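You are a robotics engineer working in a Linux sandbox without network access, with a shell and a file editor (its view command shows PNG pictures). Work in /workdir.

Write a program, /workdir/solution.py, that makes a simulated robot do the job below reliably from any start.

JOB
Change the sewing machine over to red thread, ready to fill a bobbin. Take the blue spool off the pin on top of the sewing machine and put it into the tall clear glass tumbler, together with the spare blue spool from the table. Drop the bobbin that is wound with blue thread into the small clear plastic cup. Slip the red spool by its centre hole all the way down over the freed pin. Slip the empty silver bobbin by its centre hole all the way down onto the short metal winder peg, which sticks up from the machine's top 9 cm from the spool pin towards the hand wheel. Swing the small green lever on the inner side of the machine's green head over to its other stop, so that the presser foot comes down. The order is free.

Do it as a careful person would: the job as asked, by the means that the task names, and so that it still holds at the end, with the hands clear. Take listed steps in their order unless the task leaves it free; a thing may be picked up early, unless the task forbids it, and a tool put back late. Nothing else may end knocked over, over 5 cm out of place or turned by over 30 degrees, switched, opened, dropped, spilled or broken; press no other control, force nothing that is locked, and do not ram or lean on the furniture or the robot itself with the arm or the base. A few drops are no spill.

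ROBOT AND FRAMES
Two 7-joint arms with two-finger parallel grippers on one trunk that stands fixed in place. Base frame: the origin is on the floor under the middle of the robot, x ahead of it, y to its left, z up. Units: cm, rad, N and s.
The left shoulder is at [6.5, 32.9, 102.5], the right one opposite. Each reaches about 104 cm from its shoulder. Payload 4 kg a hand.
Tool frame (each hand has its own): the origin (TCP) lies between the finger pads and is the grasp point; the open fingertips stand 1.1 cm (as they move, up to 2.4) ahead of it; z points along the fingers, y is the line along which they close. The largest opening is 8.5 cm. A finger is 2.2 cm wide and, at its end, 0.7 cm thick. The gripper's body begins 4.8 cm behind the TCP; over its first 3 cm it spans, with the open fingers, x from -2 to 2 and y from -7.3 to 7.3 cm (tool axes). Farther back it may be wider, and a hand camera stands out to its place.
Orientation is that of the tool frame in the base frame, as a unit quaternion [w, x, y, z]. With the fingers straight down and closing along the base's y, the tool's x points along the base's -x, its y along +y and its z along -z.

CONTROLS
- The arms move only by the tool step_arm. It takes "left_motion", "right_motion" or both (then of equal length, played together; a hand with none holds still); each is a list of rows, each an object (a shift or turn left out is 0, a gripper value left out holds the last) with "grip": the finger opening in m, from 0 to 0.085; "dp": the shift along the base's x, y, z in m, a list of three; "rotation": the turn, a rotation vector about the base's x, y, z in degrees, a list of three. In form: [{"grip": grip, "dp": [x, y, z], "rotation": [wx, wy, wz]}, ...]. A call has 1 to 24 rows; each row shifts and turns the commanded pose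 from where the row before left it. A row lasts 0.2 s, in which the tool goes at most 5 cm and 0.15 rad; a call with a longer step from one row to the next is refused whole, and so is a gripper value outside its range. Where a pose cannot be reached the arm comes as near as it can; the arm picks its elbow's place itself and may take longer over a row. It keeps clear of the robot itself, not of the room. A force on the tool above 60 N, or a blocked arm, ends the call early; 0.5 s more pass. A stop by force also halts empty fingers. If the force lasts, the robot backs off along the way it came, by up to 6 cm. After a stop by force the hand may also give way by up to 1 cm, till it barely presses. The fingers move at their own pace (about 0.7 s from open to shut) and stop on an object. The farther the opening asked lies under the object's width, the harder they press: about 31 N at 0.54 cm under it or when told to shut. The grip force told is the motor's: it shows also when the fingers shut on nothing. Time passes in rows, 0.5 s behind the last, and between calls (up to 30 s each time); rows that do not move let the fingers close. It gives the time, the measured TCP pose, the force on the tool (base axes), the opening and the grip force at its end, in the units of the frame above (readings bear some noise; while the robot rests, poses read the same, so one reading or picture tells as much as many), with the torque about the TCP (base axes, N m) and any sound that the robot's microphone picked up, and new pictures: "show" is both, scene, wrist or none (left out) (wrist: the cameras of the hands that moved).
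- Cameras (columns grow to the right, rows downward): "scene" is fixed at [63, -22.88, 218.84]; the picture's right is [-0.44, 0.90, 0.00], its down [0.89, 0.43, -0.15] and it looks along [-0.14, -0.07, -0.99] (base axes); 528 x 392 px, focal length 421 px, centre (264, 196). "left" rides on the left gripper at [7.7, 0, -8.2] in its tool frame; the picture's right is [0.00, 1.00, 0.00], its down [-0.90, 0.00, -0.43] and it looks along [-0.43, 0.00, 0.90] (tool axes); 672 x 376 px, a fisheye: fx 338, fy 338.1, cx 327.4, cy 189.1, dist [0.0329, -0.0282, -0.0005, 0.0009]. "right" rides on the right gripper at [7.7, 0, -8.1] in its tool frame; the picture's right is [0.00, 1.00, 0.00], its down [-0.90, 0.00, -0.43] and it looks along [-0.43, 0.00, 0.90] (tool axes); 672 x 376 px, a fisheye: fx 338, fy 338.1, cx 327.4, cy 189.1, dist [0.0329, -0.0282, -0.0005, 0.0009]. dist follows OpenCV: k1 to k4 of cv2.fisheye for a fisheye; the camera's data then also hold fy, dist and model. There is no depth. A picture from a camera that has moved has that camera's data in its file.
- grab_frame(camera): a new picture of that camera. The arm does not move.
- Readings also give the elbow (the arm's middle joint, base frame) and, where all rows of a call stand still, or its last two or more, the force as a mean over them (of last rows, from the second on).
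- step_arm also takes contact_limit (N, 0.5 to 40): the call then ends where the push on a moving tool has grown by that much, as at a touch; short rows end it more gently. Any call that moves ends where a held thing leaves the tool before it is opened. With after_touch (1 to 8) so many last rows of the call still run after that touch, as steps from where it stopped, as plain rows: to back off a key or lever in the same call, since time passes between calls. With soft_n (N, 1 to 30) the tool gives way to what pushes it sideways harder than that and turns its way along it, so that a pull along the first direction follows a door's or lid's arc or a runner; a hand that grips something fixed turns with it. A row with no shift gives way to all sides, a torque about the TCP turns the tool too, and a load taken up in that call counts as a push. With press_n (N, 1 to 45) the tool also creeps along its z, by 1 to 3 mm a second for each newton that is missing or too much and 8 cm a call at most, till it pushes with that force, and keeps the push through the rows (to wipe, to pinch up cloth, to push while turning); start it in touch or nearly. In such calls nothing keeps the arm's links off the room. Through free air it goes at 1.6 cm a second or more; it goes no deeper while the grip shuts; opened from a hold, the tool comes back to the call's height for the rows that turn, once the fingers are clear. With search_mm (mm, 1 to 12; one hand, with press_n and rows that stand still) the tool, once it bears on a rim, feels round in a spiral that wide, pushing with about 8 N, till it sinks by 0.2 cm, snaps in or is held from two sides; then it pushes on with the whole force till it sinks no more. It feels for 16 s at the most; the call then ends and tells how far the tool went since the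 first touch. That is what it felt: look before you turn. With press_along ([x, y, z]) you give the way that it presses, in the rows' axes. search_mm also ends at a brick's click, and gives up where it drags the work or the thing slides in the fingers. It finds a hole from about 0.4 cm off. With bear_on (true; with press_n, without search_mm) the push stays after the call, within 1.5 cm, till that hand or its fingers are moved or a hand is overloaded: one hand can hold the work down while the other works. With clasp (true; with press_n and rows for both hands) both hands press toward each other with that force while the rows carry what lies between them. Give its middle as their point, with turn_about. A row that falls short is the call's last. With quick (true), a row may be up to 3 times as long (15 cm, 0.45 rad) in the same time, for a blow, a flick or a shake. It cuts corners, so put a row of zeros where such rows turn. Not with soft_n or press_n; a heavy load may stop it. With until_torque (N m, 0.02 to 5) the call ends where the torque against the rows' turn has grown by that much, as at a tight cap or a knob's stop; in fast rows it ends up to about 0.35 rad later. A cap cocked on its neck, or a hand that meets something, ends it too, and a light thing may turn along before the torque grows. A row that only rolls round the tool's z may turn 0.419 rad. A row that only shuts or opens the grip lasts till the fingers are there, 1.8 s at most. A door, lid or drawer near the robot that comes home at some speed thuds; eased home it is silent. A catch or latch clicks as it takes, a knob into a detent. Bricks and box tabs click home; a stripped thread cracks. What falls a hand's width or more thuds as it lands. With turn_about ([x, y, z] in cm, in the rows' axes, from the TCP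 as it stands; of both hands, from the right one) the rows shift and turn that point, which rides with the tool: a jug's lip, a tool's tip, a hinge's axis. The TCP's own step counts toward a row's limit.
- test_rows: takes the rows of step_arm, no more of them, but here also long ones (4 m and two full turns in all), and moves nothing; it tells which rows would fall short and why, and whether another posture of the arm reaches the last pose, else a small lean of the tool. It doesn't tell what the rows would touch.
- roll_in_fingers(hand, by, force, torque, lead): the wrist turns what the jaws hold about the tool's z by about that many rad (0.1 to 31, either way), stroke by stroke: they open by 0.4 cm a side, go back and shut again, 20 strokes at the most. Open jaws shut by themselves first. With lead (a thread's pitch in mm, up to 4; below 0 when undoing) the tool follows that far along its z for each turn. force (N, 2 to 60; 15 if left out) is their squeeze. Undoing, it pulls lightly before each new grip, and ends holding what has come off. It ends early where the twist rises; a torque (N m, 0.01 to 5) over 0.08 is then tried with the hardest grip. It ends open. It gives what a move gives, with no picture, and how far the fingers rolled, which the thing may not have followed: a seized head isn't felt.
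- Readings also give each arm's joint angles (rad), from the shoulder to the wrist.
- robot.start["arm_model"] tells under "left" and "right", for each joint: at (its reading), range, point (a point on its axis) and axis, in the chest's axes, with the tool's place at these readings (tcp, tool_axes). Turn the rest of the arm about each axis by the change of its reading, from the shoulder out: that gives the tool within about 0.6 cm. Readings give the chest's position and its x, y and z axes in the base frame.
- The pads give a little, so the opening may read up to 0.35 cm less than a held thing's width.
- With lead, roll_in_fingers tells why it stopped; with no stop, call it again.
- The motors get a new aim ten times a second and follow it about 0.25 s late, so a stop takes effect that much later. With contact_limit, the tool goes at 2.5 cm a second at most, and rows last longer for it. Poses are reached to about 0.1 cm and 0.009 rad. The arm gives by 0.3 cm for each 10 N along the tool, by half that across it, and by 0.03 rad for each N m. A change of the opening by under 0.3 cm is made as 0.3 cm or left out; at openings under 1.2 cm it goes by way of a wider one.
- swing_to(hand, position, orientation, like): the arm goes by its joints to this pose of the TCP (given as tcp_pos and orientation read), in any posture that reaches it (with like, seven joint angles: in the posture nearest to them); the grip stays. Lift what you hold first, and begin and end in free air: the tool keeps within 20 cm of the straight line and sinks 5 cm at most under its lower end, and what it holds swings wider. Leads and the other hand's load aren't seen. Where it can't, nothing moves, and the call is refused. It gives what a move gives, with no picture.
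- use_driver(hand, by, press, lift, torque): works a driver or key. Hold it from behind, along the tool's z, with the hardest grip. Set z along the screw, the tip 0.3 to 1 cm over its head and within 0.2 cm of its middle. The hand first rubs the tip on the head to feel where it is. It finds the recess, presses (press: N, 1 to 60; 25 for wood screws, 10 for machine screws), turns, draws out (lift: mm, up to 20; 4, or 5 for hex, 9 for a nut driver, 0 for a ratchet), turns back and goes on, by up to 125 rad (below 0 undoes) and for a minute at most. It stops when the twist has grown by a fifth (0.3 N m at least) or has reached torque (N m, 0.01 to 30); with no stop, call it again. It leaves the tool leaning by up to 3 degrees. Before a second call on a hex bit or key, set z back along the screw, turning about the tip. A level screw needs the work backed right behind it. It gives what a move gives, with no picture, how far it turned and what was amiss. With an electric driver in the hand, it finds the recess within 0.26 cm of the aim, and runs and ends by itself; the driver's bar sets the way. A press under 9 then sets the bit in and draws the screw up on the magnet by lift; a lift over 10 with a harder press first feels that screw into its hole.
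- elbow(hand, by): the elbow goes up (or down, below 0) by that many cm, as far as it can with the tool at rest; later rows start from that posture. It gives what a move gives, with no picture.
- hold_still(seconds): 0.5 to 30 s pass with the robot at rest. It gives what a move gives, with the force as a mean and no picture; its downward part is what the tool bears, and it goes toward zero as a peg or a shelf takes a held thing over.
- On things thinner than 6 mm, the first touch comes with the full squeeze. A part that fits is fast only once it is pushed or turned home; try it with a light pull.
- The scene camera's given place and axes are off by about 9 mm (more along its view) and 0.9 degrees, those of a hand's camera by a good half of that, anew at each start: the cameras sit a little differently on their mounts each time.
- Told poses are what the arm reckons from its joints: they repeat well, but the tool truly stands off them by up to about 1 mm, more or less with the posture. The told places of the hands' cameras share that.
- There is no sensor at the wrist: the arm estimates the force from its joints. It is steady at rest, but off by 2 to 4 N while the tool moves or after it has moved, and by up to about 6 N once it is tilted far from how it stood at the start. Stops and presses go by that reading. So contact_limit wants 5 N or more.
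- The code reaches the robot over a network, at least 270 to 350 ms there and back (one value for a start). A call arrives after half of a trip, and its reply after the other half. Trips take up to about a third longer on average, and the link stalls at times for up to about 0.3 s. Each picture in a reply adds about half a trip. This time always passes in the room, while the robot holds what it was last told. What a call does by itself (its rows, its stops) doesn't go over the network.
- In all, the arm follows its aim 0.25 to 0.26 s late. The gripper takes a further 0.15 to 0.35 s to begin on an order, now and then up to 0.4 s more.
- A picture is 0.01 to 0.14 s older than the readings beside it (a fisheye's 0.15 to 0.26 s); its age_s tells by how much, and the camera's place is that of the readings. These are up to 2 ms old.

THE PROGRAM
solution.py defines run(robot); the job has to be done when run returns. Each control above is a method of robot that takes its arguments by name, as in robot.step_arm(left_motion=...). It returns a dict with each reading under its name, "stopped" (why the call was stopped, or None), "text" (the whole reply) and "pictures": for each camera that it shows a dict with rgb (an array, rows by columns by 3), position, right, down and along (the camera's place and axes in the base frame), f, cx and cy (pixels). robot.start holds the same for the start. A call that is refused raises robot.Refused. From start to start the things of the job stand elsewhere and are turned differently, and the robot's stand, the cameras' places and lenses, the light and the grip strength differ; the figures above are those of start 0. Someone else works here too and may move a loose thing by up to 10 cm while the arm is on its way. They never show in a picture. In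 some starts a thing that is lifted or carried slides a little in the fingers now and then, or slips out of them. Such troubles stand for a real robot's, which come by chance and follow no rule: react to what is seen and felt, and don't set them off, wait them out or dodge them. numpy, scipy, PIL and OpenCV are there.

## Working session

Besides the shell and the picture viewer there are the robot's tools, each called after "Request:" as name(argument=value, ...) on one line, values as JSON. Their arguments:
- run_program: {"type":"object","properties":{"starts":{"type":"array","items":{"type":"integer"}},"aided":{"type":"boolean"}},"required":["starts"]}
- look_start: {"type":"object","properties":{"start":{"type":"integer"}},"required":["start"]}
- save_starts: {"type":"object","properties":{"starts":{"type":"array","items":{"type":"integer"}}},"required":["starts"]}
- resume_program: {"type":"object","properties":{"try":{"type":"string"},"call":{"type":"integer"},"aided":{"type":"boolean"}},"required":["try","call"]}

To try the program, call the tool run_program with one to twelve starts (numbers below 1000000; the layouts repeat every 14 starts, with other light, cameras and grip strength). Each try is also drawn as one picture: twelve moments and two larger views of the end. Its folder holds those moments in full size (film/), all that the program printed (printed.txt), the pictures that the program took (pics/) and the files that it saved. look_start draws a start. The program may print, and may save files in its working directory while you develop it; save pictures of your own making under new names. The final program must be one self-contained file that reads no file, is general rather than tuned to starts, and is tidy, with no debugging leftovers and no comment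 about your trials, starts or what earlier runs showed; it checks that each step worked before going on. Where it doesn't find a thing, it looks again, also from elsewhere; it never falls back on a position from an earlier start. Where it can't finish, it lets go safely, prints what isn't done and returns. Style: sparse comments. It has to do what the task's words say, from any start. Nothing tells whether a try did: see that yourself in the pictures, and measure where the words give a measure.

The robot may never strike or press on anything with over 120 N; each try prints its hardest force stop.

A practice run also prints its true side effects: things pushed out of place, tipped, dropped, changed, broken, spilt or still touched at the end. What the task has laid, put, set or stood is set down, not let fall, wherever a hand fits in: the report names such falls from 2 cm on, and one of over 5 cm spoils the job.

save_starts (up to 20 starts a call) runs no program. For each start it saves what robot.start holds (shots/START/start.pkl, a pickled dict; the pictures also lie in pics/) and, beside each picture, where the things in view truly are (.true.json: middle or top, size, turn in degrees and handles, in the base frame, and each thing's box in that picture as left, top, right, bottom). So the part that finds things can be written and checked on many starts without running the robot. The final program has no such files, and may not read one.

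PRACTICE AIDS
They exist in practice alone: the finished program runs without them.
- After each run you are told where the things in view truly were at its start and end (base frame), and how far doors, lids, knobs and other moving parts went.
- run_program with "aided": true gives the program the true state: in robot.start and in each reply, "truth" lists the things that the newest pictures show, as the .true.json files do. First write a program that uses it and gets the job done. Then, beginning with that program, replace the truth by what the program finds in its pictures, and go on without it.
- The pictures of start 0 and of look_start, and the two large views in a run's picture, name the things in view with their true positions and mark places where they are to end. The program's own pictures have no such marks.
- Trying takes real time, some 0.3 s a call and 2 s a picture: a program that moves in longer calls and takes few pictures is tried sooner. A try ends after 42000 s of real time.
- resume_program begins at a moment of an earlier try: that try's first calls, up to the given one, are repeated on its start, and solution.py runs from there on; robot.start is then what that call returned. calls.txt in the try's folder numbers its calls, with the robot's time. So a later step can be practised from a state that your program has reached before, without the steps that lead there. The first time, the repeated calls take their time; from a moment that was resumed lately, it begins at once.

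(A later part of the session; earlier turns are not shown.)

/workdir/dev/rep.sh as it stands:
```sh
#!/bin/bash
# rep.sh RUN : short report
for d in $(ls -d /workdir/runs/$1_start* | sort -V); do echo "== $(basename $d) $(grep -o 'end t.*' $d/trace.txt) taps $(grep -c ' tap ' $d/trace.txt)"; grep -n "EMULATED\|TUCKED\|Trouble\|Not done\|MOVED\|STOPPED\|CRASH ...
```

Request:
run_program(starts=[1022,1023,1024,1025,1026,1027,1029,1030,1031,1032])

```text
start 1022: the program ran to its end; ended at 417 s after 248 calls; force stops 0; side effects: none; picture: runs/051_start1022/film.png
truly, at the start (base frame, cm): thread spool middle [52.0, -52.0, 111.5], turned 90.0 degrees; tumbler middle [88.9, -18.0, 84.6], turned 84.0 degrees; thread spool middle [78.2, -22.9, 82.5], turned -9.0 degrees; bobbin middle [85.1, -26.9, 80.6], turned -78.0 degrees; dosing cup middle [93.6, -37.4, 82.6], turned -104.0 degrees; thread spool middle [46.3, -19.3, 82.5], turned 103.0 degrees; bobbin middle [57.9, -20.8, 80.6], turned 95.0 degrees; bobbin winder top [43.5, -50.0, 109.4], turned 180.0 degrees; presser foot lever middle [64.7, -44.1, 97.7], turned to 50.0 degrees (shut 0.0, open 50.0); sewing machine plug middle [30.0, -78.7, 100.0], turned -180.0 degrees; sewing machine hand wheel middle [34.6, -50.0, 102.5], turned to -0.0 degrees (shut 0.0, open 360.0); bobbin winder spindle middle [43.5, -50.0, 109.7], turned to 0.0 degrees (shut 0.0, open 360.0); sewing machine cord middle [33.2, -71.4, 84.1]; bobbin winder slider middle [46.8, -47.1, 109.8], slid to 0.0 (shut 0.0, open 2.0); thread spool middle [46.1, -76.6, 130.5], turned -169.0 degrees; thread spool middle [37.8, -76.6, 140.5], turned -170.0 degrees
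truly, at the end (base frame, cm): thread spool middle [90.4, -18.2, 83.7], turned 169.0 degrees; tumbler middle [88.8, -18.0, 84.6], turned 86.0 degrees; thread spool middle [87.4, -18.0, 83.7], turned 33.0 degrees; bobbin middle [94.1, -37.3, 81.0], turned -96.0 degrees; dosing cup middle [93.6, -37.4, 82.6], turned -104.0 degrees; thread spool middle [52.0, -52.1, 111.5], turned 95.0 degrees; spool pin top [52.0, -52.0, 109.1], turned -180.0 degrees; bobbin middle [43.5, -50.0, 110.0], turned 91.0 degrees; bobbin winder top [43.5, -50.0, 109.4], turned -168.0 degrees; presser foot lever middle [64.7, -44.2, 96.0], turned to -0.0 degrees (shut 0.0, open 50.0); sewing machine plug middle [30.0, -78.7, 100.0], turned -180.0 degrees; sewing machine hand wheel middle [34.6, -50.0, 102.5], turned to 0.0 degrees (shut 0.0, open 360.0); bobbin winder spindle middle [43.5, -50.0, 109.7], turned to 11.8 degrees (shut 0.0, open 360.0); sewing machine cord middle [33.2, -71.4, 84.1]; bobbin winder slider middle [46.8, -47.1, 109.8], slid to 0.0 (shut 0.0, open 2.0); thread spool middle [46.1, -76.6, 130.5], turned -169.0 degrees
truly, parts that move: presser foot lever turns from 0 (shut) to 50 (open) degrees: 50 at the start, -0 to 50 on the way, -0 at the end; sewing machine hand wheel turns from 0 (shut) to 360 (open) degrees: -0 at the start, -0 to -0 on the way, 0 at the end; bobbin winder spindle turns from 0 (shut) to 360 (open) degrees: 0 at the start, 0 to 12.2 on the way, 11.8 at the end; bobbin winder slider slides from 0 (shut) to 20 (open) mm: 0 at the start, 0 to 0 on the way, 0 at the end; sewing machine speed dial turns from 0 (shut) to 110 (open) degrees: 55 at the start, 55 to 55 on the way, 55 at the end; sewing machine power switch turns from 0 (shut) to 50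 (open) degrees: -0 at the start, -0 to -0 on the way, -0 at the end; needle drawer slides from 0 (shut) to 336 (open) mm: 0 at the start, 0 to 0 on the way, 0 at the end; sewing machine run button slides from 0 (shut) to 3 (open) mm: -0 at the start, -0 to -0 on the way, -0 at the end

start 1023: the program ran to its end; ended at 453 s after 226 calls; force stops 0; side effects: none; picture: runs/051_start1023/film.png
truly, at the start (base frame, cm): thread spool middle [80.6, -42.4, 111.5], turned 135.0 degrees; tumbler middle [64.6, -8.3, 84.6], turned 132.0 degrees; thread spool middle [78.8, -4.8, 82.5], turned 161.0 degrees; bobbin middle [88.4, -3.5, 80.6], turned 135.0 degrees; dosing cup middle [84.5, 3.5, 82.6], turned 65.0 degrees; thread spool middle [54.7, -18.6, 82.5], turned -88.0 degrees; spool pin top [80.6, -42.4, 109.1], turned -135.0 degrees; bobbin middle [61.6, -15.8, 80.6], turned -40.0 degrees; bobbin winder top [73.2, -47.0, 109.4], turned -135.0 degrees; presser foot lever middle [84.0, -27.8, 97.7], turned to 50.0 degrees (shut 0.0, open 50.0); thimble middle [42.4, -35.4, 81.0], turned 135.0 degrees; sewing machine speed dial middle [66.7, -42.0, 99.0], turned to 55.0 degrees (shut 0.0, open 110.0); sewing machine power switch middle [64.6, -44.1, 90.5], turned to -0.0 degrees (shut 0.0, open 50.0); sewing machine hand wheel middle [66.9, -53.3, 102.5], turned to -0.0 degrees (shut 0.0, open 360.0); bobbin winder slider middle [73.5, -42.6, 109.8], slid to 0.0 (shut 0.0, open 2.0); bobbin winder spindle middle [73.2, -47.0, 109.7], turned to 0.0 degrees (shut 0.0, open 360.0)
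truly, at the end (base frame, cm): thread spool middle [65.2, -6.8, 83.7], turned -157.0 degrees; tumbler middle [64.6, -8.3, 84.6], turned 132.0 degrees; thread spool middle [63.9, -9.7, 83.7], turned -172.0 degrees; bobbin middle [88.4, -3.5, 80.6], turned 135.0 degrees; dosing cup middle [80.6, -3.4, 82.6], turned 66.0 degrees; thread spool middle [80.6, -42.4, 111.5], turned -138.0 degrees; spool pin top [80.6, -42.4, 109.1], turned -135.0 degrees; bobbin middle [73.2, -47.0, 110.0], turned -66.0 degrees; bobbin winder top [73.2, -47.0, 109.4], turned -138.0 degrees; presser foot lever middle [84.1, -27.9, 96.0], turned to -0.0 degrees (shut 0.0, open 50.0); thimble middle [42.4, -35.4, 81.0], turned 135.0 degrees; sewing machine speed dial middle [66.7, -42.0, 99.0], turned to 55.0 degrees (shut 0.0, open 110.0); sewing machine power switch middle [64.6, -44.1, 90.5], turned to -0.0 degrees (shut 0.0, open 50.0); sewing machine hand wheel middle [66.9, -53.3, 102.5], turned to 0.0 degrees (shut 0.0, open 360.0); bobbin winder slider middle [73.5, -42.6, 109.8], slid to 0.0 (shut 0.0, open 2.0)
truly, parts that move: presser foot lever turns from 0 (shut) to 50 (open) degrees: 50 at the start, -0 to 50 on the way, -0 at the end; sewing machine speed dial turns from 0 (shut) to 110 (open) degrees: 55 at the start, 55 to 55 on the way, 55 at the end; sewing machine power switch turns from 0 (shut) to 50 (open) degrees: -0 at the start, -0 to -0 on the way, -0 at the end; sewing machine hand wheel turns from 0 (shut) to 360 (open) degrees: -0 at the start, -0 to -0 on the way, 0 at the end; bobbin winder slider slides from 0 (shut) to 20 (open) mm: 0 at the start, 0 to 0 on the way, 0 at the end; bobbin winder spindle turns from 0 (shut) to 360 (open) degrees: 0 at the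 start, -3.4 to 0 on the way, -3.4 at the end; sewing machine run button slides from 0 (shut) to 3 (open) mm: -0 at the start, -0 to -0 on the way, -0 at the end; bobbin cover slides from 0 (shut) to 36 (open) mm: 0 at the start, 0 to 0 on the way, 0 at the end
Not done: blue bobbin into the cup

start 1024: the program ran to its end; ended at 424 s after 253 calls; force stops 0; side effects: none; picture: runs/051_start1024/film.png
truly, at the start (base frame, cm): thread spool middle [66.5, -63.6, 111.5], turned 135.0 degrees; tumbler middle [54.7, -28.3, 84.6], turned -110.0 degrees; thread spool middle [65.9, -23.1, 82.5], turned -90.0 degrees; bobbin middle [70.3, -25.0, 80.6], turned -138.0 degrees; dosing cup middle [75.4, -14.3, 82.6], turned 58.0 degrees; thread spool middle [40.0, -40.8, 82.5], turned -164.0 degrees; spool pin top [66.5, -63.6, 109.1], turned -135.0 degrees; bobbin middle [43.5, -35.4, 80.6], turned -166.0 degrees; bobbin winder top [59.0, -68.2, 109.4], turned -135.0 degrees; presser foot lever middle [69.9, -49.1, 97.7], turned to 50.0 degrees (shut 0.0, open 50.0); thimble middle [28.3, -56.6, 81.0], turned 135.0 degrees; sewing machine speed dial middle [52.6, -63.2, 99.0], turned to 55.0 degrees (shut 0.0, open 110.0); sewing machine hand wheel middle [52.7, -74.6, 102.5], turned to -0.0 degrees (shut 0.0, open 360.0); sewing machine power switch middle [50.5, -65.3, 90.5], turned to -0.0 degrees (shut 0.0, open 50.0); bobbin winder spindle middle [59.0, -68.2, 109.7], turned to 0.0 degrees (shut 0.0, open 360.0); bobbin winder slider middle [59.3, -63.9, 109.8], slid to 0.0 (shut 0.0, open 2.0)
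truly, at the end (base frame, cm): thread spool middle [55.8, -28.7, 83.7], turned 165.0 degrees; tumbler middle [54.7, -28.3, 84.6], turned -110.0 degrees; thread spool middle [53.0, -27.9, 83.7], turned -100.0 degrees; bobbin middle [75.1, -14.8, 81.0], turned -119.0 degrees; dosing cup middle [75.4, -14.3, 82.6], turned 58.0 degrees; thread spool middle [66.4, -63.6, 111.5], turned -103.0 degrees; spool pin top [66.5, -63.6, 109.1], turned -135.0 degrees; bobbin middle [59.0, -68.2, 110.0], turned -135.0 degrees; bobbin winder top [59.0, -68.2, 109.4], turned -143.0 degrees; presser foot lever middle [70.0, -49.1, 96.0], turned to -0.0 degrees (shut 0.0, open 50.0); thimble middle [28.3, -56.6, 81.0], turned 135.0 degrees; sewing machine speed dial middle [52.6, -63.2, 99.0], turned to 55.0 degrees (shut 0.0, open 110.0); sewing machine hand wheel middle [52.7, -74.6, 102.5], turned to -0.0 degrees (shut 0.0, open 360.0); sewing machine power switch middle [50.5, -65.3, 90.5], turned to -0.0 degrees (shut 0.0, open 50.0); bobbin winder slider middle [59.3, -63.9, 109.8], slid to 0.0 (shut 0.0, open 2.0)
truly, parts that move: presser foot lever turns from 0 (shut) to 50 (open) degrees: 50 at the start, -0 to 50 on the way, -0 at the end; sewing machine speed dial turns from 0 (shut) to 110 (open) degrees: 55 at the start, 55 to 55 on the way, 55 at the end; sewing machine hand wheel turns from 0 (shut) to 360 (open) degrees: -0 at the start, -0 to -0 on the way, -0 at the end; sewing machine power switch turns from 0 (shut) to 50 (open) degrees: -0 at the start, -0 to -0 on the way, -0 at the end; bobbin winder spindle turns from 0 (shut) to 360 (open) degrees: 0 at the start, -7.7 to 0 on the way, -7.6 at the end; bobbin winder slider slides from 0 (shut) to 20 (open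) mm: 0 at the start, 0 to 0 on the way, 0 at the end; sewing machine run button slides from 0 (shut) to 3 (open) mm: -0 at the start, -0 to -0 on the way, -0 at the end; bobbin cover slides from 0 (shut) to 36 (open) mm: 0 at the start, 0 to 0 on the way, 0 at the end

start 1025: the program ran to its end; ended at 387 s after 240 calls; force stops 0; side effects: none; picture: runs/051_start1025/film.png
truly, at the start (base frame, cm): thread spool middle [27.0, -87.0, 111.5], turned 90.0 degrees; tumbler middle [39.8, -59.8, 84.6], turned -176.0 degrees; thread spool middle [56.9, -56.0, 82.5], turned -73.0 degrees; bobbin middle [63.3, -66.1, 80.6], turned 96.0 degrees; dosing cup middle [65.4, -59.0, 82.6], turned 169.0 degrees; thread spool middle [19.8, -51.7, 82.5], turned 80.0 degrees; spool pin top [27.0, -87.0, 109.1], turned 180.0 degrees; bobbin middle [36.2, -52.8, 80.6], turned -55.0 degrees; bobbin winder top [18.5, -85.0, 109.4], turned 180.0 degrees; presser foot lever middle [39.7, -79.1, 97.7], turned to 50.0 degrees (shut 0.0, open 50.0)
truly, at the end (base frame, cm): thread spool middle [40.8, -58.7, 83.7], turned -168.0 degrees; tumbler middle [39.8, -59.8, 84.6], turned -176.0 degrees; thread spool middle [38.7, -61.0, 83.7], turned -65.0 degrees; bobbin middle [66.0, -58.2, 81.3], turned -24.0 degrees; dosing cup middle [65.4, -59.0, 82.6], turned 169.0 degrees; thread spool middle [27.0, -87.1, 111.5], turned 20.0 degrees; spool pin top [27.0, -87.0, 109.1], turned -180.0 degrees; bobbin middle [18.5, -85.0, 110.0], turned -60.0 degrees; bobbin winder top [18.5, -85.0, 109.4], turned -170.0 degrees; presser foot lever middle [39.7, -79.2, 96.0], turned to -0.0 degrees (shut 0.0, open 50.0)
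truly, parts that move: presser foot lever turns from 0 (shut) to 50 (open) degrees: 50 at the start, -0 to 50 on the way, -0 at the end; sewing machine run button slides from 0 (shut) to 3 (open) mm: -0 at the start, -0 to -0 on the way, -0 at the end; bobbin winder slider slides from 0 (shut) to 20 (open) mm: 0 at the start, 0 to 0 on the way, 0 at the end; bobbin winder spindle turns from 0 (shut) to 360 (open) degrees: 0 at the start, -1.8 to 9.8 on the way, 9.8 at the end; sewing machine speed dial turns from 0 (shut) to 110 (open) degrees: 55 at the start, 55 to 55 on the way, 55 at the end; sewing machine needle bar slides from 0 (shut) to 14 (open) mm: -0 at the start, -0 to -0 on the way, -0 at the end; sewing machine hand wheel turns from 0 (shut) to 360 (open) degrees: -0 at the start, -0 to -0 on the way, 0 at the end; sewing machine power switch turns from 0 (shut) to 50 (open) degrees: -0 at the start, -0 to -0 on the way, -0 at the end

start 1026: the program ran to its end; ended at 399 s after 237 calls; force stops 0; side effects: none; picture: runs/051_start1026/film.png
truly, at the start (base frame, cm): thread spool middle [47.0, -57.0, 111.5], turned 90.0 degrees; tumbler middle [63.7, -22.8, 84.6], turned 169.0 degrees; thread spool middle [72.0, -24.5, 82.5], turned 80.0 degrees; bobbin middle [83.9, -26.7, 80.6], turned -144.0 degrees; dosing cup middle [88.2, -43.0, 82.6], turned -64.0 degrees; thread spool middle [44.2, -22.6, 82.5], turned -134.0 degrees; spool pin top [47.0, -57.0, 109.1], turned 180.0 degrees; bobbin middle [50.0, -29.4, 80.6], turned 167.0 degrees; bobbin winder top [38.5, -55.0, 109.4], turned 180.0 degrees; presser foot lever middle [59.7, -49.1, 97.7], turned to 50.0 degrees (shut 0.0, open 50.0); sewing machine hand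 wheel middle [29.6, -55.0, 102.5], turned to -0.0 degrees (shut 0.0, open 360.0); sewing machine plug middle [25.0, -83.7, 100.0], turned -180.0 degrees; bobbin winder spindle middle [38.5, -55.0, 109.7], turned to 0.0 degrees (shut 0.0, open 360.0); bobbin winder slider middle [41.8, -52.1, 109.8], slid to 0.0 (shut 0.0, open 2.0); sewing machine speed dial middle [37.5, -46.9, 99.0], turned to 55.0 degrees (shut 0.0, open 110.0); sewing machine cord middle [28.2, -76.4, 84.1]
truly, at the end (base frame, cm): thread spool middle [65.2, -23.2, 83.7], turned 133.0 degrees; tumbler middle [63.7, -22.8, 84.6], turned 169.0 degrees; thread spool middle [62.2, -22.3, 83.7], turned 87.0 degrees; bobbin middle [89.1, -43.2, 81.3], turned 135.0 degrees; dosing cup middle [88.2, -43.0, 82.6], turned -65.0 degrees; thread spool middle [47.0, -57.1, 111.5], turned -134.0 degrees; spool pin top [47.0, -57.0, 109.1], turned -180.0 degrees; bobbin middle [38.5, -55.0, 110.0], turned 120.0 degrees; bobbin winder top [38.5, -55.0, 109.4], turned -180.0 degrees; presser foot lever middle [59.7, -49.2, 96.0], turned to -0.0 degrees (shut 0.0, open 50.0); sewing machine hand wheel middle [29.6, -55.0, 102.5], turned to 0.0 degrees (shut 0.0, open 360.0); sewing machine plug middle [25.0, -83.7, 100.0], turned -180.0 degrees; bobbin winder slider middle [41.8, -52.1, 109.8], slid to 0.0 (shut 0.0, open 2.0); sewing machine speed dial middle [37.5, -46.9, 99.0], turned to 55.0 degrees (shut 0.0, open 110.0); sewing machine cord middle [28.2, -76.4, 84.1]; thread spool middle [41.1, -81.6, 130.5], turned -169.0 degrees
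truly, parts that move: presser foot lever turns from 0 (shut) to 50 (open) degrees: 50 at the start, -0 to 50 on the way, -0 at the end; sewing machine hand wheel turns from 0 (shut) to 360 (open) degrees: -0 at the start, -0 to -0 on the way, 0 at the end; bobbin winder spindle turns from 0 (shut) to 360 (open) degrees: 0 at the start, 0 to 0.1 on the way, 0.1 at the end; bobbin winder slider slides from 0 (shut) to 20 (open) mm: 0 at the start, 0 to 0 on the way, 0 at the end; sewing machine speed dial turns from 0 (shut) to 110 (open) degrees: 55 at the start, 55 to 55 on the way, 55 at the end; sewing machine run button slides from 0 (shut) to 3 (open) mm: -0 at the start, -0 to -0 on the way, -0 at the end; sewing machine power switch turns from 0 (shut) to 50 (open) degrees: -0 at the start, -0 to -0 on the way, -0 at the end; needle drawer slides from 0 (shut) to 336 (open) mm: 0 at the start, 0 to 0 on the way, 0 at the end

start 1027: the program ran to its end; ended at 438 s after 271 calls; force stops 0; side effects: none; picture: runs/051_start1027/film.png
truly, at the start (base frame, cm): thread spool middle [73.5, -56.6, 111.5], turned 135.0 degrees; tumbler middle [69.7, -11.7, 84.6], turned 48.0 degrees; thread spool middle [72.6, -19.3, 82.5], turned -156.0 degrees; bobbin middle [79.7, -16.2, 80.6], turned -67.0 degrees; dosing cup middle [80.4, -7.4, 82.6], turned -106.0 degrees; thread spool middle [52.8, -36.8, 82.5], turned -9.0 degrees; spool pin top [73.5, -56.6, 109.1], turned -135.0 degrees; bobbin middle [56.9, -28.5, 80.6], turned 72.0 degrees; bobbin winder top [66.1, -61.2, 109.4], turned -135.0 degrees; presser foot lever middle [76.9, -42.0, 97.7], turned to 50.0 degrees (shut 0.0, open 50.0); sewing machine speed dial middle [59.6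, -56.1, 99.0], turned to 55.0 degrees (shut 0.0, open 110.0); thimble middle [35.4, -49.5, 81.0], turned 135.0 degrees; bobbin winder slider middle [66.4, -56.8, 109.8], slid to 0.0 (shut 0.0, open 2.0); sewing machine power switch middle [57.6, -58.3, 90.5], turned to -0.0 degrees (shut 0.0, open 50.0); bobbin winder spindle middle [66.1, -61.2, 109.7], turned to 0.0 degrees (shut 0.0, open 360.0); sewing machine hand wheel middle [59.8, -67.5, 102.5], turned to -0.0 degrees (shut 0.0, open 360.0)
truly, at the end (base frame, cm): thread spool middle [70.2, -10.1, 83.7], turned -130.0 degrees; tumbler middle [69.6, -11.7, 84.6], turned 48.0 degrees; thread spool middle [69.3, -13.1, 83.7], turned -164.0 degrees; bobbin middle [80.4, -7.0, 81.0], turned 118.0 degrees; dosing cup middle [80.4, -7.4, 82.6], turned -106.0 degrees; thread spool middle [73.5, -56.6, 111.5], turned -58.0 degrees; spool pin top [73.5, -56.6, 109.1], turned -135.0 degrees; bobbin middle [66.1, -61.2, 110.0], turned 0.0 degrees; bobbin winder top [66.1, -61.2, 109.4], turned -132.0 degrees; presser foot lever middle [77.0, -42.1, 96.0], turned to -0.0 degrees (shut 0.0, open 50.0); sewing machine speed dial middle [59.6, -56.1, 99.0], turned to 55.0 degrees (shut 0.0, open 110.0); thimble middle [35.4, -49.5, 81.0], turned 135.0 degrees; bobbin winder slider middle [66.4, -56.8, 109.8], slid to 0.0 (shut 0.0, open 2.0); sewing machine power switch middle [57.6, -58.3, 90.5], turned to -0.0 degrees (shut 0.0, open 50.0); sewing machine hand wheel middle [59.8, -67.5, 102.5], turned to 0.0 degrees (shut 0.0, open 360.0)
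truly, parts that move: presser foot lever turns from 0 (shut) to 50 (open) degrees: 50 at the start, -0 to 50 on the way, -0 at the end; sewing machine speed dial turns from 0 (shut) to 110 (open) degrees: 55 at the start, 55 to 55 on the way, 55 at the end; bobbin winder slider slides from 0 (shut) to 20 (open) mm: 0 at the start, 0 to 0 on the way, 0 at the end; sewing machine power switch turns from 0 (shut) to 50 (open) degrees: -0 at the start, -0 to -0 on the way, -0 at the end; bobbin winder spindle turns from 0 (shut) to 360 (open) degrees: 0 at the start, -0.2 to 2.9 on the way, 2.9 at the end; sewing machine hand wheel turns from 0 (shut) to 360 (open) degrees: -0 at the start, -0 to -0 on the way, 0 at the end; sewing machine run button slides from 0 (shut) to 3 (open) mm: -0 at the start, -0 to -0 on the way, -0 at the end; bobbin cover slides from 0 (shut) to 36 (open) mm: 0 at the start, 0 to 0 on the way, 0 at the end

start 1029: the program ran to its end; ended at 428 s after 250 calls; force stops 0; side effects: none; picture: runs/051_start1029/film.png
truly, at the start (base frame, cm): thread spool middle [46.0, 77.1, 111.5], turned -135.0 degrees; tumbler middle [13.9, 66.4, 84.6], turned 39.0 degrees; thread spool middle [8.3, 75.0, 82.5], turned -147.0 degrees; bobbin middle [4.7, 84.6, 80.6], turned -107.0 degrees; dosing cup middle [-1.8, 75.0, 82.6], turned 14.0 degrees; thread spool middle [24.5, 56.7, 82.5], turned 173.0 degrees; spool pin top [46.0, 77.1, 109.1], turned -45.0 degrees; bobbin middle [16.8, 56.4, 80.6], turned 165.0 degrees; bobbin winder top [50.6, 69.6, 109.4], turned -45.0 degrees; presser foot lever middle [31.4, 80.5, 97.7], turned to 50.0 degrees (shut 0.0, open 50.0); sewing machine run button middle [26.3, 84.2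, 98.5], slid to -0.0 (shut 0.0, open 0.3); bobbin winder slider middle [46.2, 69.9, 109.8], slid to 0.0 (shut 0.0, open 2.0); sewing machine speed dial middle [45.5, 63.2, 99.0], turned to 55.0 degrees (shut 0.0, open 110.0); bobbin cover middle [26.7, 84.0, 87.6], slid to 0.0 (shut 0.0, open 3.6); sewing machine middle [35.2, 79.0, 96.7], turned -45.0 degrees; bobbin winder spindle middle [50.6, 69.6, 109.7], turned to 0.0 degrees (shut 0.0, open 360.0)
truly, at the end (base frame, cm): thread spool middle [13.0, 65.4, 83.7], turned 49.0 degrees; tumbler middle [13.9, 66.4, 84.6], turned 39.0 degrees; thread spool middle [15.0, 67.5, 83.7], turned -170.0 degrees; thread spool middle [46.0, 77.1, 111.5], turned 119.0 degrees; spool pin top [46.0, 77.1, 109.1], turned -45.0 degrees; bobbin middle [50.6, 69.7, 110.0], turned 89.0 degrees; bobbin winder top [50.6, 69.7, 109.4], turned -49.0 degrees; presser foot lever middle [31.5, 80.6, 96.0], turned to -0.0 degrees (shut 0.0, open 50.0); sewing machine run button middle [26.3, 84.2, 98.5], slid to -0.0 (shut 0.0, open 0.3); bobbin winder slider middle [46.2, 69.9, 109.8], slid to 0.0 (shut 0.0, open 2.0); sewing machine speed dial middle [45.5, 63.2, 99.0], turned to 55.0 degrees (shut 0.0, open 110.0); bobbin cover middle [26.7, 84.0, 87.6], slid to 0.0 (shut 0.0, open 3.6); sewing machine middle [35.2, 79.0, 96.7], turned -45.0 degrees; bobbin winder spindle middle [50.6, 69.7, 109.7], turned to -3.6 degrees (shut 0.0, open 360.0); sewing machine power switch middle [47.7, 61.1, 90.5], turned to -0.0 degrees (shut 0.0, open 50.0); sewing machine hand wheel middle [56.9, 63.3, 102.5], turned to 0.0 degrees (shut 0.0, open 360.0)
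truly, parts that move: presser foot lever turns from 0 (shut) to 50 (open) degrees: 50 at the start, -0 to 50 on the way, -0 at the end; sewing machine run button slides from 0 (shut) to 3 (open) mm: -0 at the start, -0 to -0 on the way, -0 at the end; bobbin winder slider slides from 0 (shut) to 20 (open) mm: 0 at the start, 0 to 0 on the way, 0 at the end; sewing machine speed dial turns from 0 (shut) to 110 (open) degrees: 55 at the start, 55 to 55 on the way, 55 at the end; bobbin cover slides from 0 (shut) to 36 (open) mm: 0 at the start, 0 to 0 on the way, 0 at the end; bobbin winder spindle turns from 0 (shut) to 360 (open) degrees: 0 at the start, -3.9 to 0 on the way, -3.6 at the end; sewing machine hand wheel turns from 0 (shut) to 360 (open) degrees: -0 at the start, -0 to -0 on the way, 0 at the end; sewing machine power switch turns from 0 (shut) to 50 (open) degrees: -0 at the start, -0 to -0 on the way, -0 at the end

start 1030: the program ran to its end; ended at 436 s after 255 calls; force stops 0; side effects: none; picture: runs/051_start1030/film.png
truly, at the start (base frame, cm): thread spool middle [12.0, -92.0, 111.5], turned 90.0 degrees; tumbler middle [29.2, -58.9, 84.6], turned 178.0 degrees; thread spool middle [40.1, -63.0, 82.5], turned -115.0 degrees; bobbin middle [45.0, -68.3, 80.6], turned -1.0 degrees; dosing cup middle [52.4, -68.5, 82.6], turned 57.0 degrees; thread spool middle [10.5, -64.2, 82.5], turned 152.0 degrees; spool pin top [12.0, -92.0, 109.1], turned 180.0 degrees; bobbin middle [19.2, -62.3, 80.6], turned -15.0 degrees; bobbin winder top [3.5, -90.0, 109.4], turned 180.0 degrees; presser foot lever middle [24.7, -84.1, 97.7], turned to 50.0 degrees (shut 0.0, open 50.0); bobbin winder slider middle [6.8, -87.1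, 109.8], slid to 0.0 (shut 0.0, open 2.0); sewing machine speed dial middle [2.5, -81.9, 99.0], turned to 55.0 degrees (shut 0.0, open 110.0); bobbin winder spindle middle [3.5, -90.0, 109.7], turned to 0.0 degrees (shut 0.0, open 360.0); sewing machine hand wheel middle [-5.4, -90.0, 102.5], turned to -0.0 degrees (shut 0.0, open 360.0); sewing machine power switch middle [-0.5, -81.9, 90.5], turned to -0.0 degrees (shut 0.0, open 50.0); sewing machine middle [21.0, -85.8, 96.7], turned 180.0 degrees
truly, at the end (base frame, cm): thread spool middle [27.9, -59.4, 83.7], turned 16.0 degrees; tumbler middle [29.3, -58.9, 84.6], turned 180.0 degrees; thread spool middle [30.8, -58.4, 83.7], turned -123.0 degrees; bobbin middle [53.0, -68.6, 81.0], turned 179.0 degrees; dosing cup middle [52.4, -68.4, 82.6], turned 57.0 degrees; thread spool middle [12.1, -92.0, 111.5], turned -158.0 degrees; spool pin top [12.0, -92.0, 109.1], turned -180.0 degrees; bobbin middle [3.5, -90.0, 110.0], turned -75.0 degrees; bobbin winder top [3.5, -90.0, 109.4], turned 180.0 degrees; presser foot lever middle [24.7, -84.2, 96.0], turned to -0.0 degrees (shut 0.0, open 50.0); bobbin winder slider middle [6.8, -87.1, 109.8], slid to 0.0 (shut 0.0, open 2.0); sewing machine speed dial middle [2.5, -81.9, 99.0], turned to 55.0 degrees (shut 0.0, open 110.0); bobbin winder spindle middle [3.5, -90.0, 109.7], turned to -0.1 degrees (shut 0.0, open 360.0); sewing machine hand wheel middle [-5.4, -90.0, 102.5], turned to -0.0 degrees (shut 0.0, open 360.0); sewing machine power switch middle [-0.5, -81.9, 90.5], turned to -0.0 degrees (shut 0.0, open 50.0); sewing machine middle [21.0, -85.8, 96.7], turned -180.0 degrees
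truly, parts that move: presser foot lever turns from 0 (shut) to 50 (open) degrees: 50 at the start, -0 to 50 on the way, -0 at the end; bobbin winder slider slides from 0 (shut) to 20 (open) mm: 0 at the start, 0 to 0 on the way, 0 at the end; sewing machine speed dial turns from 0 (shut) to 110 (open) degrees: 55 at the start, 55 to 55 on the way, 55 at the end; bobbin winder spindle turns from 0 (shut) to 360 (open) degrees: 0 at the start, -0.1 to 0 on the way, -0.1 at the end; sewing machine hand wheel turns from 0 (shut) to 360 (open) degrees: -0 at the start, -0 to -0 on the way, -0 at the end; sewing machine power switch turns from 0 (shut) to 50 (open) degrees: -0 at the start, -0 to -0 on the way, -0 at the end; sewing machine run button slides from 0 (shut) to 3 (open) mm: -0 at the start, -0 to -0 on the way, -0 at the end; bobbin cover slides from 0 (shut) to 36 (open) mm: 0 at the start, 0 to 0 on the way, 0 at the end

start 1031: the program ran to its end; ended at 418 s after 230 calls; force stops 0; side effects: none; picture: runs/051_start1031/film.png
truly, at the start (base frame, cm): thread spool middle [57.0, -57.0, 111.5], turned 90.0 degrees; tumbler middle [67.5, -25.2, 84.6], turned 85.0 degrees; thread spool middle [82.1, -20.3, 82.5], turned -95.0 degrees; bobbin middle [91.1, -32.7, 80.6], turned 154.0 degrees; dosing cup middle [93.5, -24.2, 82.6], turned 66.0 degrees; thread spool middle [57.6, -34.5, 82.5], turned -27.0 degrees; spool pin top [57.0, -57.0, 109.1], turned 180.0 degrees; bobbin middle [60.5, -27.0, 80.6], turned 9.0 degrees; bobbin winder top [48.5, -55.0, 109.4], turned 180.0 degrees; presser foot lever middle [69.7, -49.1, 97.7], turned to 50.0 degrees (shut 0.0, open 50.0); sewing machine hand wheel middle [39.6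, -55.0, 102.5], turned to -0.0 degrees (shut 0.0, open 360.0); sewing machine plug middle [35.0, -83.7, 100.0], turned -180.0 degrees; bobbin winder spindle middle [48.5, -55.0, 109.7], turned to 0.0 degrees (shut 0.0, open 360.0); sewing machine cord middle [38.2, -76.4, 84.1]; bobbin winder slider middle [51.8, -52.1, 109.8], slid to 0.0 (shut 0.0, open 2.0); sewing machine speed dial middle [47.5, -46.9, 99.0], turned to 55.0 degrees (shut 0.0, open 110.0)
truly, at the end (base frame, cm): thread spool middle [66.0, -25.5, 83.7], turned 133.0 degrees; tumbler middle [67.5, -25.2, 84.6], turned 85.0 degrees; thread spool middle [77.4, -25.8, 81.3], turned -32.0 degrees; bobbin middle [93.5, -24.2, 81.0], turned 167.0 degrees; dosing cup middle [93.5, -24.2, 82.6], turned 66.0 degrees; thread spool middle [57.1, -57.0, 111.5], turned -62.0 degrees; spool pin top [57.0, -57.0, 109.1], turned 180.0 degrees; bobbin middle [48.5, -55.0, 110.0], turned -30.0 degrees; bobbin winder top [48.5, -55.0, 109.4], turned 177.0 degrees; presser foot lever middle [69.7, -49.2, 96.0], turned to -0.0 degrees (shut 0.0, open 50.0); sewing machine hand wheel middle [39.6, -55.0, 102.5], turned to 0.0 degrees (shut 0.0, open 360.0); sewing machine plug middle [35.0, -83.7, 100.0], turned -180.0 degrees; sewing machine cord middle [38.2, -76.4, 84.1]; bobbin winder slider middle [51.8, -52.1, 109.8], slid to 0.0 (shut 0.0, open 2.0); sewing machine speed dial middle [47.5, -46.9, 99.0], turned to 55.0 degrees (shut 0.0, open 110.0); sewing machine power switch middle [44.5, -46.9, 90.5], turned to -0.0 degrees (shut 0.0, open 50.0)
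truly, parts that move: presser foot lever turns from 0 (shut) to 50 (open) degrees: 50 at the start, -0 to 50 on the way, -0 at the end; sewing machine hand wheel turns from 0 (shut) to 360 (open) degrees: -0 at the start, -0 to -0 on the way, 0 at the end; bobbin winder spindle turns from 0 (shut) to 360 (open) degrees: 0 at the start, -3.2 to 0 on the way, -3.2 at the end; bobbin winder slider slides from 0 (shut) to 20 (open) mm: 0 at the start, 0 to 0 on the way, 0 at the end; sewing machine speed dial turns from 0 (shut) to 110 (open) degrees: 55 at the start, 55 to 55 on the way, 55 at the end; sewing machine power switch turns from 0 (shut) to 50 (open) degrees: -0 at the start, -0 to -0 on the way, -0 at the end; needle drawer slides from 0 (shut) to 336 (open) mm: 0 at the start, 0 to 0 on the way, 0 at the end; sewing machine run button slides from 0 (shut) to 3 (open) mm: -0 at the start, -0 to -0 on the way, -0 at the end
Not done: spare blue spool into the tumbler

start 1032: the program ran to its end; ended at 461 s after 266 calls; force stops 0; side effects: none; picture: runs/051_start1032/film.png
truly, at the start (base frame, cm): thread spool middle [80.6, -14.1, 111.5], turned 135.0 degrees; tumbler middle [68.7, 15.4, 84.6], turned 153.0 degrees; thread spool middle [76.5, 30.8, 82.5], turned -54.0 degrees; bobbin middle [88.4, 29.4, 80.6], turned -130.0 degrees; dosing cup middle [99.0, 26.2, 82.6], turned 51.0 degrees; thread spool middle [51.5, 3.0, 82.5], turned -108.0 degrees; spool pin top [80.6, -14.1, 109.1], turned -135.0 degrees; bobbin middle [63.6, 5.6, 80.6], turned -4.0 degrees; bobbin winder top [73.2, -18.7, 109.4], turned -135.0 degrees; presser foot lever middle [84.0, 0.4, 97.7], turned to 50.0 degrees (shut 0.0, open 50.0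); sewing machine hand wheel middle [66.9, -25.1, 102.5], turned to -0.0 degrees (shut 0.0, open 360.0); sewing machine speed dial middle [66.7, -13.7, 99.0], turned to 55.0 degrees (shut 0.0, open 110.0); bobbin winder spindle middle [73.2, -18.7, 109.7], turned to 0.0 degrees (shut 0.0, open 360.0); sewing machine power switch middle [64.6, -15.8, 90.5], turned to -0.0 degrees (shut 0.0, open 50.0); bobbin winder slider middle [73.5, -14.4, 109.8], slid to 0.0 (shut 0.0, open 2.0); thimble middle [42.4, -7.1, 81.0], turned 135.0 degrees
truly, at the end (base frame, cm): thread spool middle [68.9, 13.9, 83.7], turned -148.0 degrees; tumbler middle [68.7, 15.3, 84.6], turned 152.0 degrees; thread spool middle [68.0, 16.8, 83.7], turned -63.0 degrees; bobbin middle [98.9, 26.7, 81.0], turned -36.0 degrees; dosing cup middle [99.0, 26.2, 82.6], turned 50.0 degrees; thread spool middle [80.6, -14.1, 111.5], turned -162.0 degrees; spool pin top [80.6, -14.1, 109.1], turned -135.0 degrees; bobbin middle [73.2, -18.7, 110.0], turned -15.0 degrees; bobbin winder top [73.2, -18.7, 109.4], turned -138.0 degrees; presser foot lever middle [84.1, 0.4, 96.0], turned to -0.0 degrees (shut 0.0, open 50.0); sewing machine hand wheel middle [66.9, -25.1, 102.5], turned to 0.0 degrees (shut 0.0, open 360.0); sewing machine speed dial middle [66.7, -13.7, 99.0], turned to 55.0 degrees (shut 0.0, open 110.0); bobbin winder spindle middle [73.2, -18.7, 109.7], turned to -2.6 degrees (shut 0.0, open 360.0); sewing machine power switch middle [64.6, -15.8, 90.5], turned to -0.0 degrees (shut 0.0, open 50.0); bobbin winder slider middle [73.5, -14.4, 109.8], slid to 0.0 (shut 0.0, open 2.0); thimble middle [42.4, -7.1, 81.0], turned 135.0 degrees
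truly, parts that move: presser foot lever turns from 0 (shut) to 50 (open) degrees: 50 at the start, -0 to 50 on the way, -0 at the end; sewing machine hand wheel turns from 0 (shut) to 360 (open) degrees: -0 at the start, -0 to -0 on the way, 0 at the end; sewing machine speed dial turns from 0 (shut) to 110 (open) degrees: 55 at the start, 55 to 55 on the way, 55 at the end; bobbin winder spindle turns from 0 (shut) to 360 (open) degrees: 0 at the start, -2.6 to 0.2 on the way, -2.6 at the end; sewing machine power switch turns from 0 (shut) to 50 (open) degrees: -0 at the start, -0 to -0 on the way, -0 at the end; bobbin winder slider slides from 0 (shut) to 20 (open) mm: 0 at the start, 0 to 0 on the way, 0 at the end; needle drawer slides from 0 (shut) to 336 (open) mm: 0 at the start, 0 to 0 on the way, 0 at the end; sewing machine run button slides from 0 (shut) to 3 (open) mm: -0 at the start, -0 to -0 on the way, -0 at the end
```

```bash
cd /workdir; dev/rep.sh 051 | head -150; ls dev dev/parts; wc -l dev/parts/*
```

```text
== 051_start1022 end t 416.6 taps 15
== 051_start1023 end t 452.6 taps 4
134:   STOPPED stopped in row 6 (right hand): the force on the tool changed by as much as was asked; the commanded pose now lies on the row's line, as far along as the tool got t 327.2
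136:Trouble: the fingers missed the blue bobbin
141:   MOVED cup [-3.84 -6.92  0.  ]
143:shift_aside blue bobbin   t 336.3
152:Trouble: no grasp suits the blue bobbin
160:shift_aside blue bobbin   t 374.2
169:Trouble: no grasp suits the blue bobbin
173:shift_aside blue bobbin   t 392.2
182:Trouble: no grasp suits the blue bobbin
186:shift_aside blue bobbin   t 409.3
195:Trouble: no grasp suits the blue bobbin
199:shift_aside blue bobbin   t 426.1
208:Trouble: no grasp suits the blue bobbin
211:Not done: blue bobbin into the cup
== 051_start1024 end t 424.2 taps 5
== 051_start1025 end t 386.9 taps 8
== 051_start1026 end t 399.3 taps 4
== 051_start1027 end t 437.5 taps 6
136:shift_aside blue bobbin   t 317.2
== 051_start1029 end t 428.0 taps 8
22:   MOVED blue spool [-8.16 -4.93  0.  ]
== 051_start1030 end t 435.5 taps 4
== 051_start1031 end t 417.6 taps 6
26:Trouble: no clear way leads there
29:shift_aside blue spool   t 90.3
37:Trouble: no grasp suits the blue spool
153:shift_aside blue spool   t 368.6
162:Trouble: no grasp suits the blue spool
165:shift_aside blue spool   t 378.9
174:Trouble: no grasp suits the blue spool
177:shift_aside blue spool   t 388.1
186:Trouble: no grasp suits the blue spool
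189:shift_aside blue spool   t 397.1
198:Trouble: no grasp suits the blue spool
201:Not done: spare blue spool into the tumbler
== 051_start1032 end t 460.9 taps 5
dev:
a1.py
a2.py
a3.py
a4.py
a5.py
a6.py
a7.py
a8.py
b1.py
b2.py
b3.py
b4.py
c1.py
c2.py
c3.py
c4.py
c5.py
c6.py
cal4.py
cam.py
d1.py
d10.py
d11.py
d12.py
d13.py
d14.py
d15.py
d2.py
d3.py
d4.py
d5.py
d6.py
d7.py
d8.py
d9.py
e1.py
e2.py
e3.py
e4.py
e5.py
e6.py
e7.py
e8.py
e9.py
ed.py
f1.py
f2.py
f3.py
f4.py
g1.py
g10.py
g2.py
g3.py
g4.py
g5.py
g6.pkl
g6.py
g7.py
g8.py
g9.py
geo.py
grid.py
h1.pkl
h1.py
h2.py
h3.py
h4.py
h5.py
k1.py
leg.py
lev.py
lib.py
m0.png
m1.png
m2.png
m3.png
mf.py
mk.sh
mont.py
moves.py
p1.py
p2.py
p3.py
parts
parts_018
parts_021
parts_026
parts_032
parts_048
parts_050
parts_old
plan.py
proto13.py
rep.sh
rows.pkl
short.py
sol_035.py
sol_048.py
sol_050.py
truth.py
truth.txt
tum.py
z.png
z2.png
z3.png
z4.png

dev/parts:
00_head.py
10_pic.py
20_kin.py
25_see.py
27_eyes.py
30_arm.py
40_job.py
90_dev.py
base.py
ex1.py
t_ex.py
t_job.py
t_lie.py
t_lie2.py
t_res.py
t_slip.py
t_spin.py
t_sw.py
t_tray.py
   116 dev/parts/00_head.py
    58 dev/parts/10_pic.py
   233 dev/parts/20_kin.py
   344 dev/parts/25_see.py
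   159 dev/parts/27_eyes.py
   356 dev/parts/30_arm.py
   638 dev/parts/40_job.py
   109 dev/parts/90_dev.py
    57 dev/parts/base.py
    26 dev/parts/ex1.py
    17 dev/parts/t_ex.py
   306 dev/parts/t_job.py
    35 dev/parts/t_lie.py
    27 dev/parts/t_lie2.py
    56 dev/parts/t_res.py
    23 dev/parts/t_slip.py
    15 dev/parts/t_spin.py
    15 dev/parts/t_sw.py
    30 dev/parts/t_tray.py
  2620 total
```

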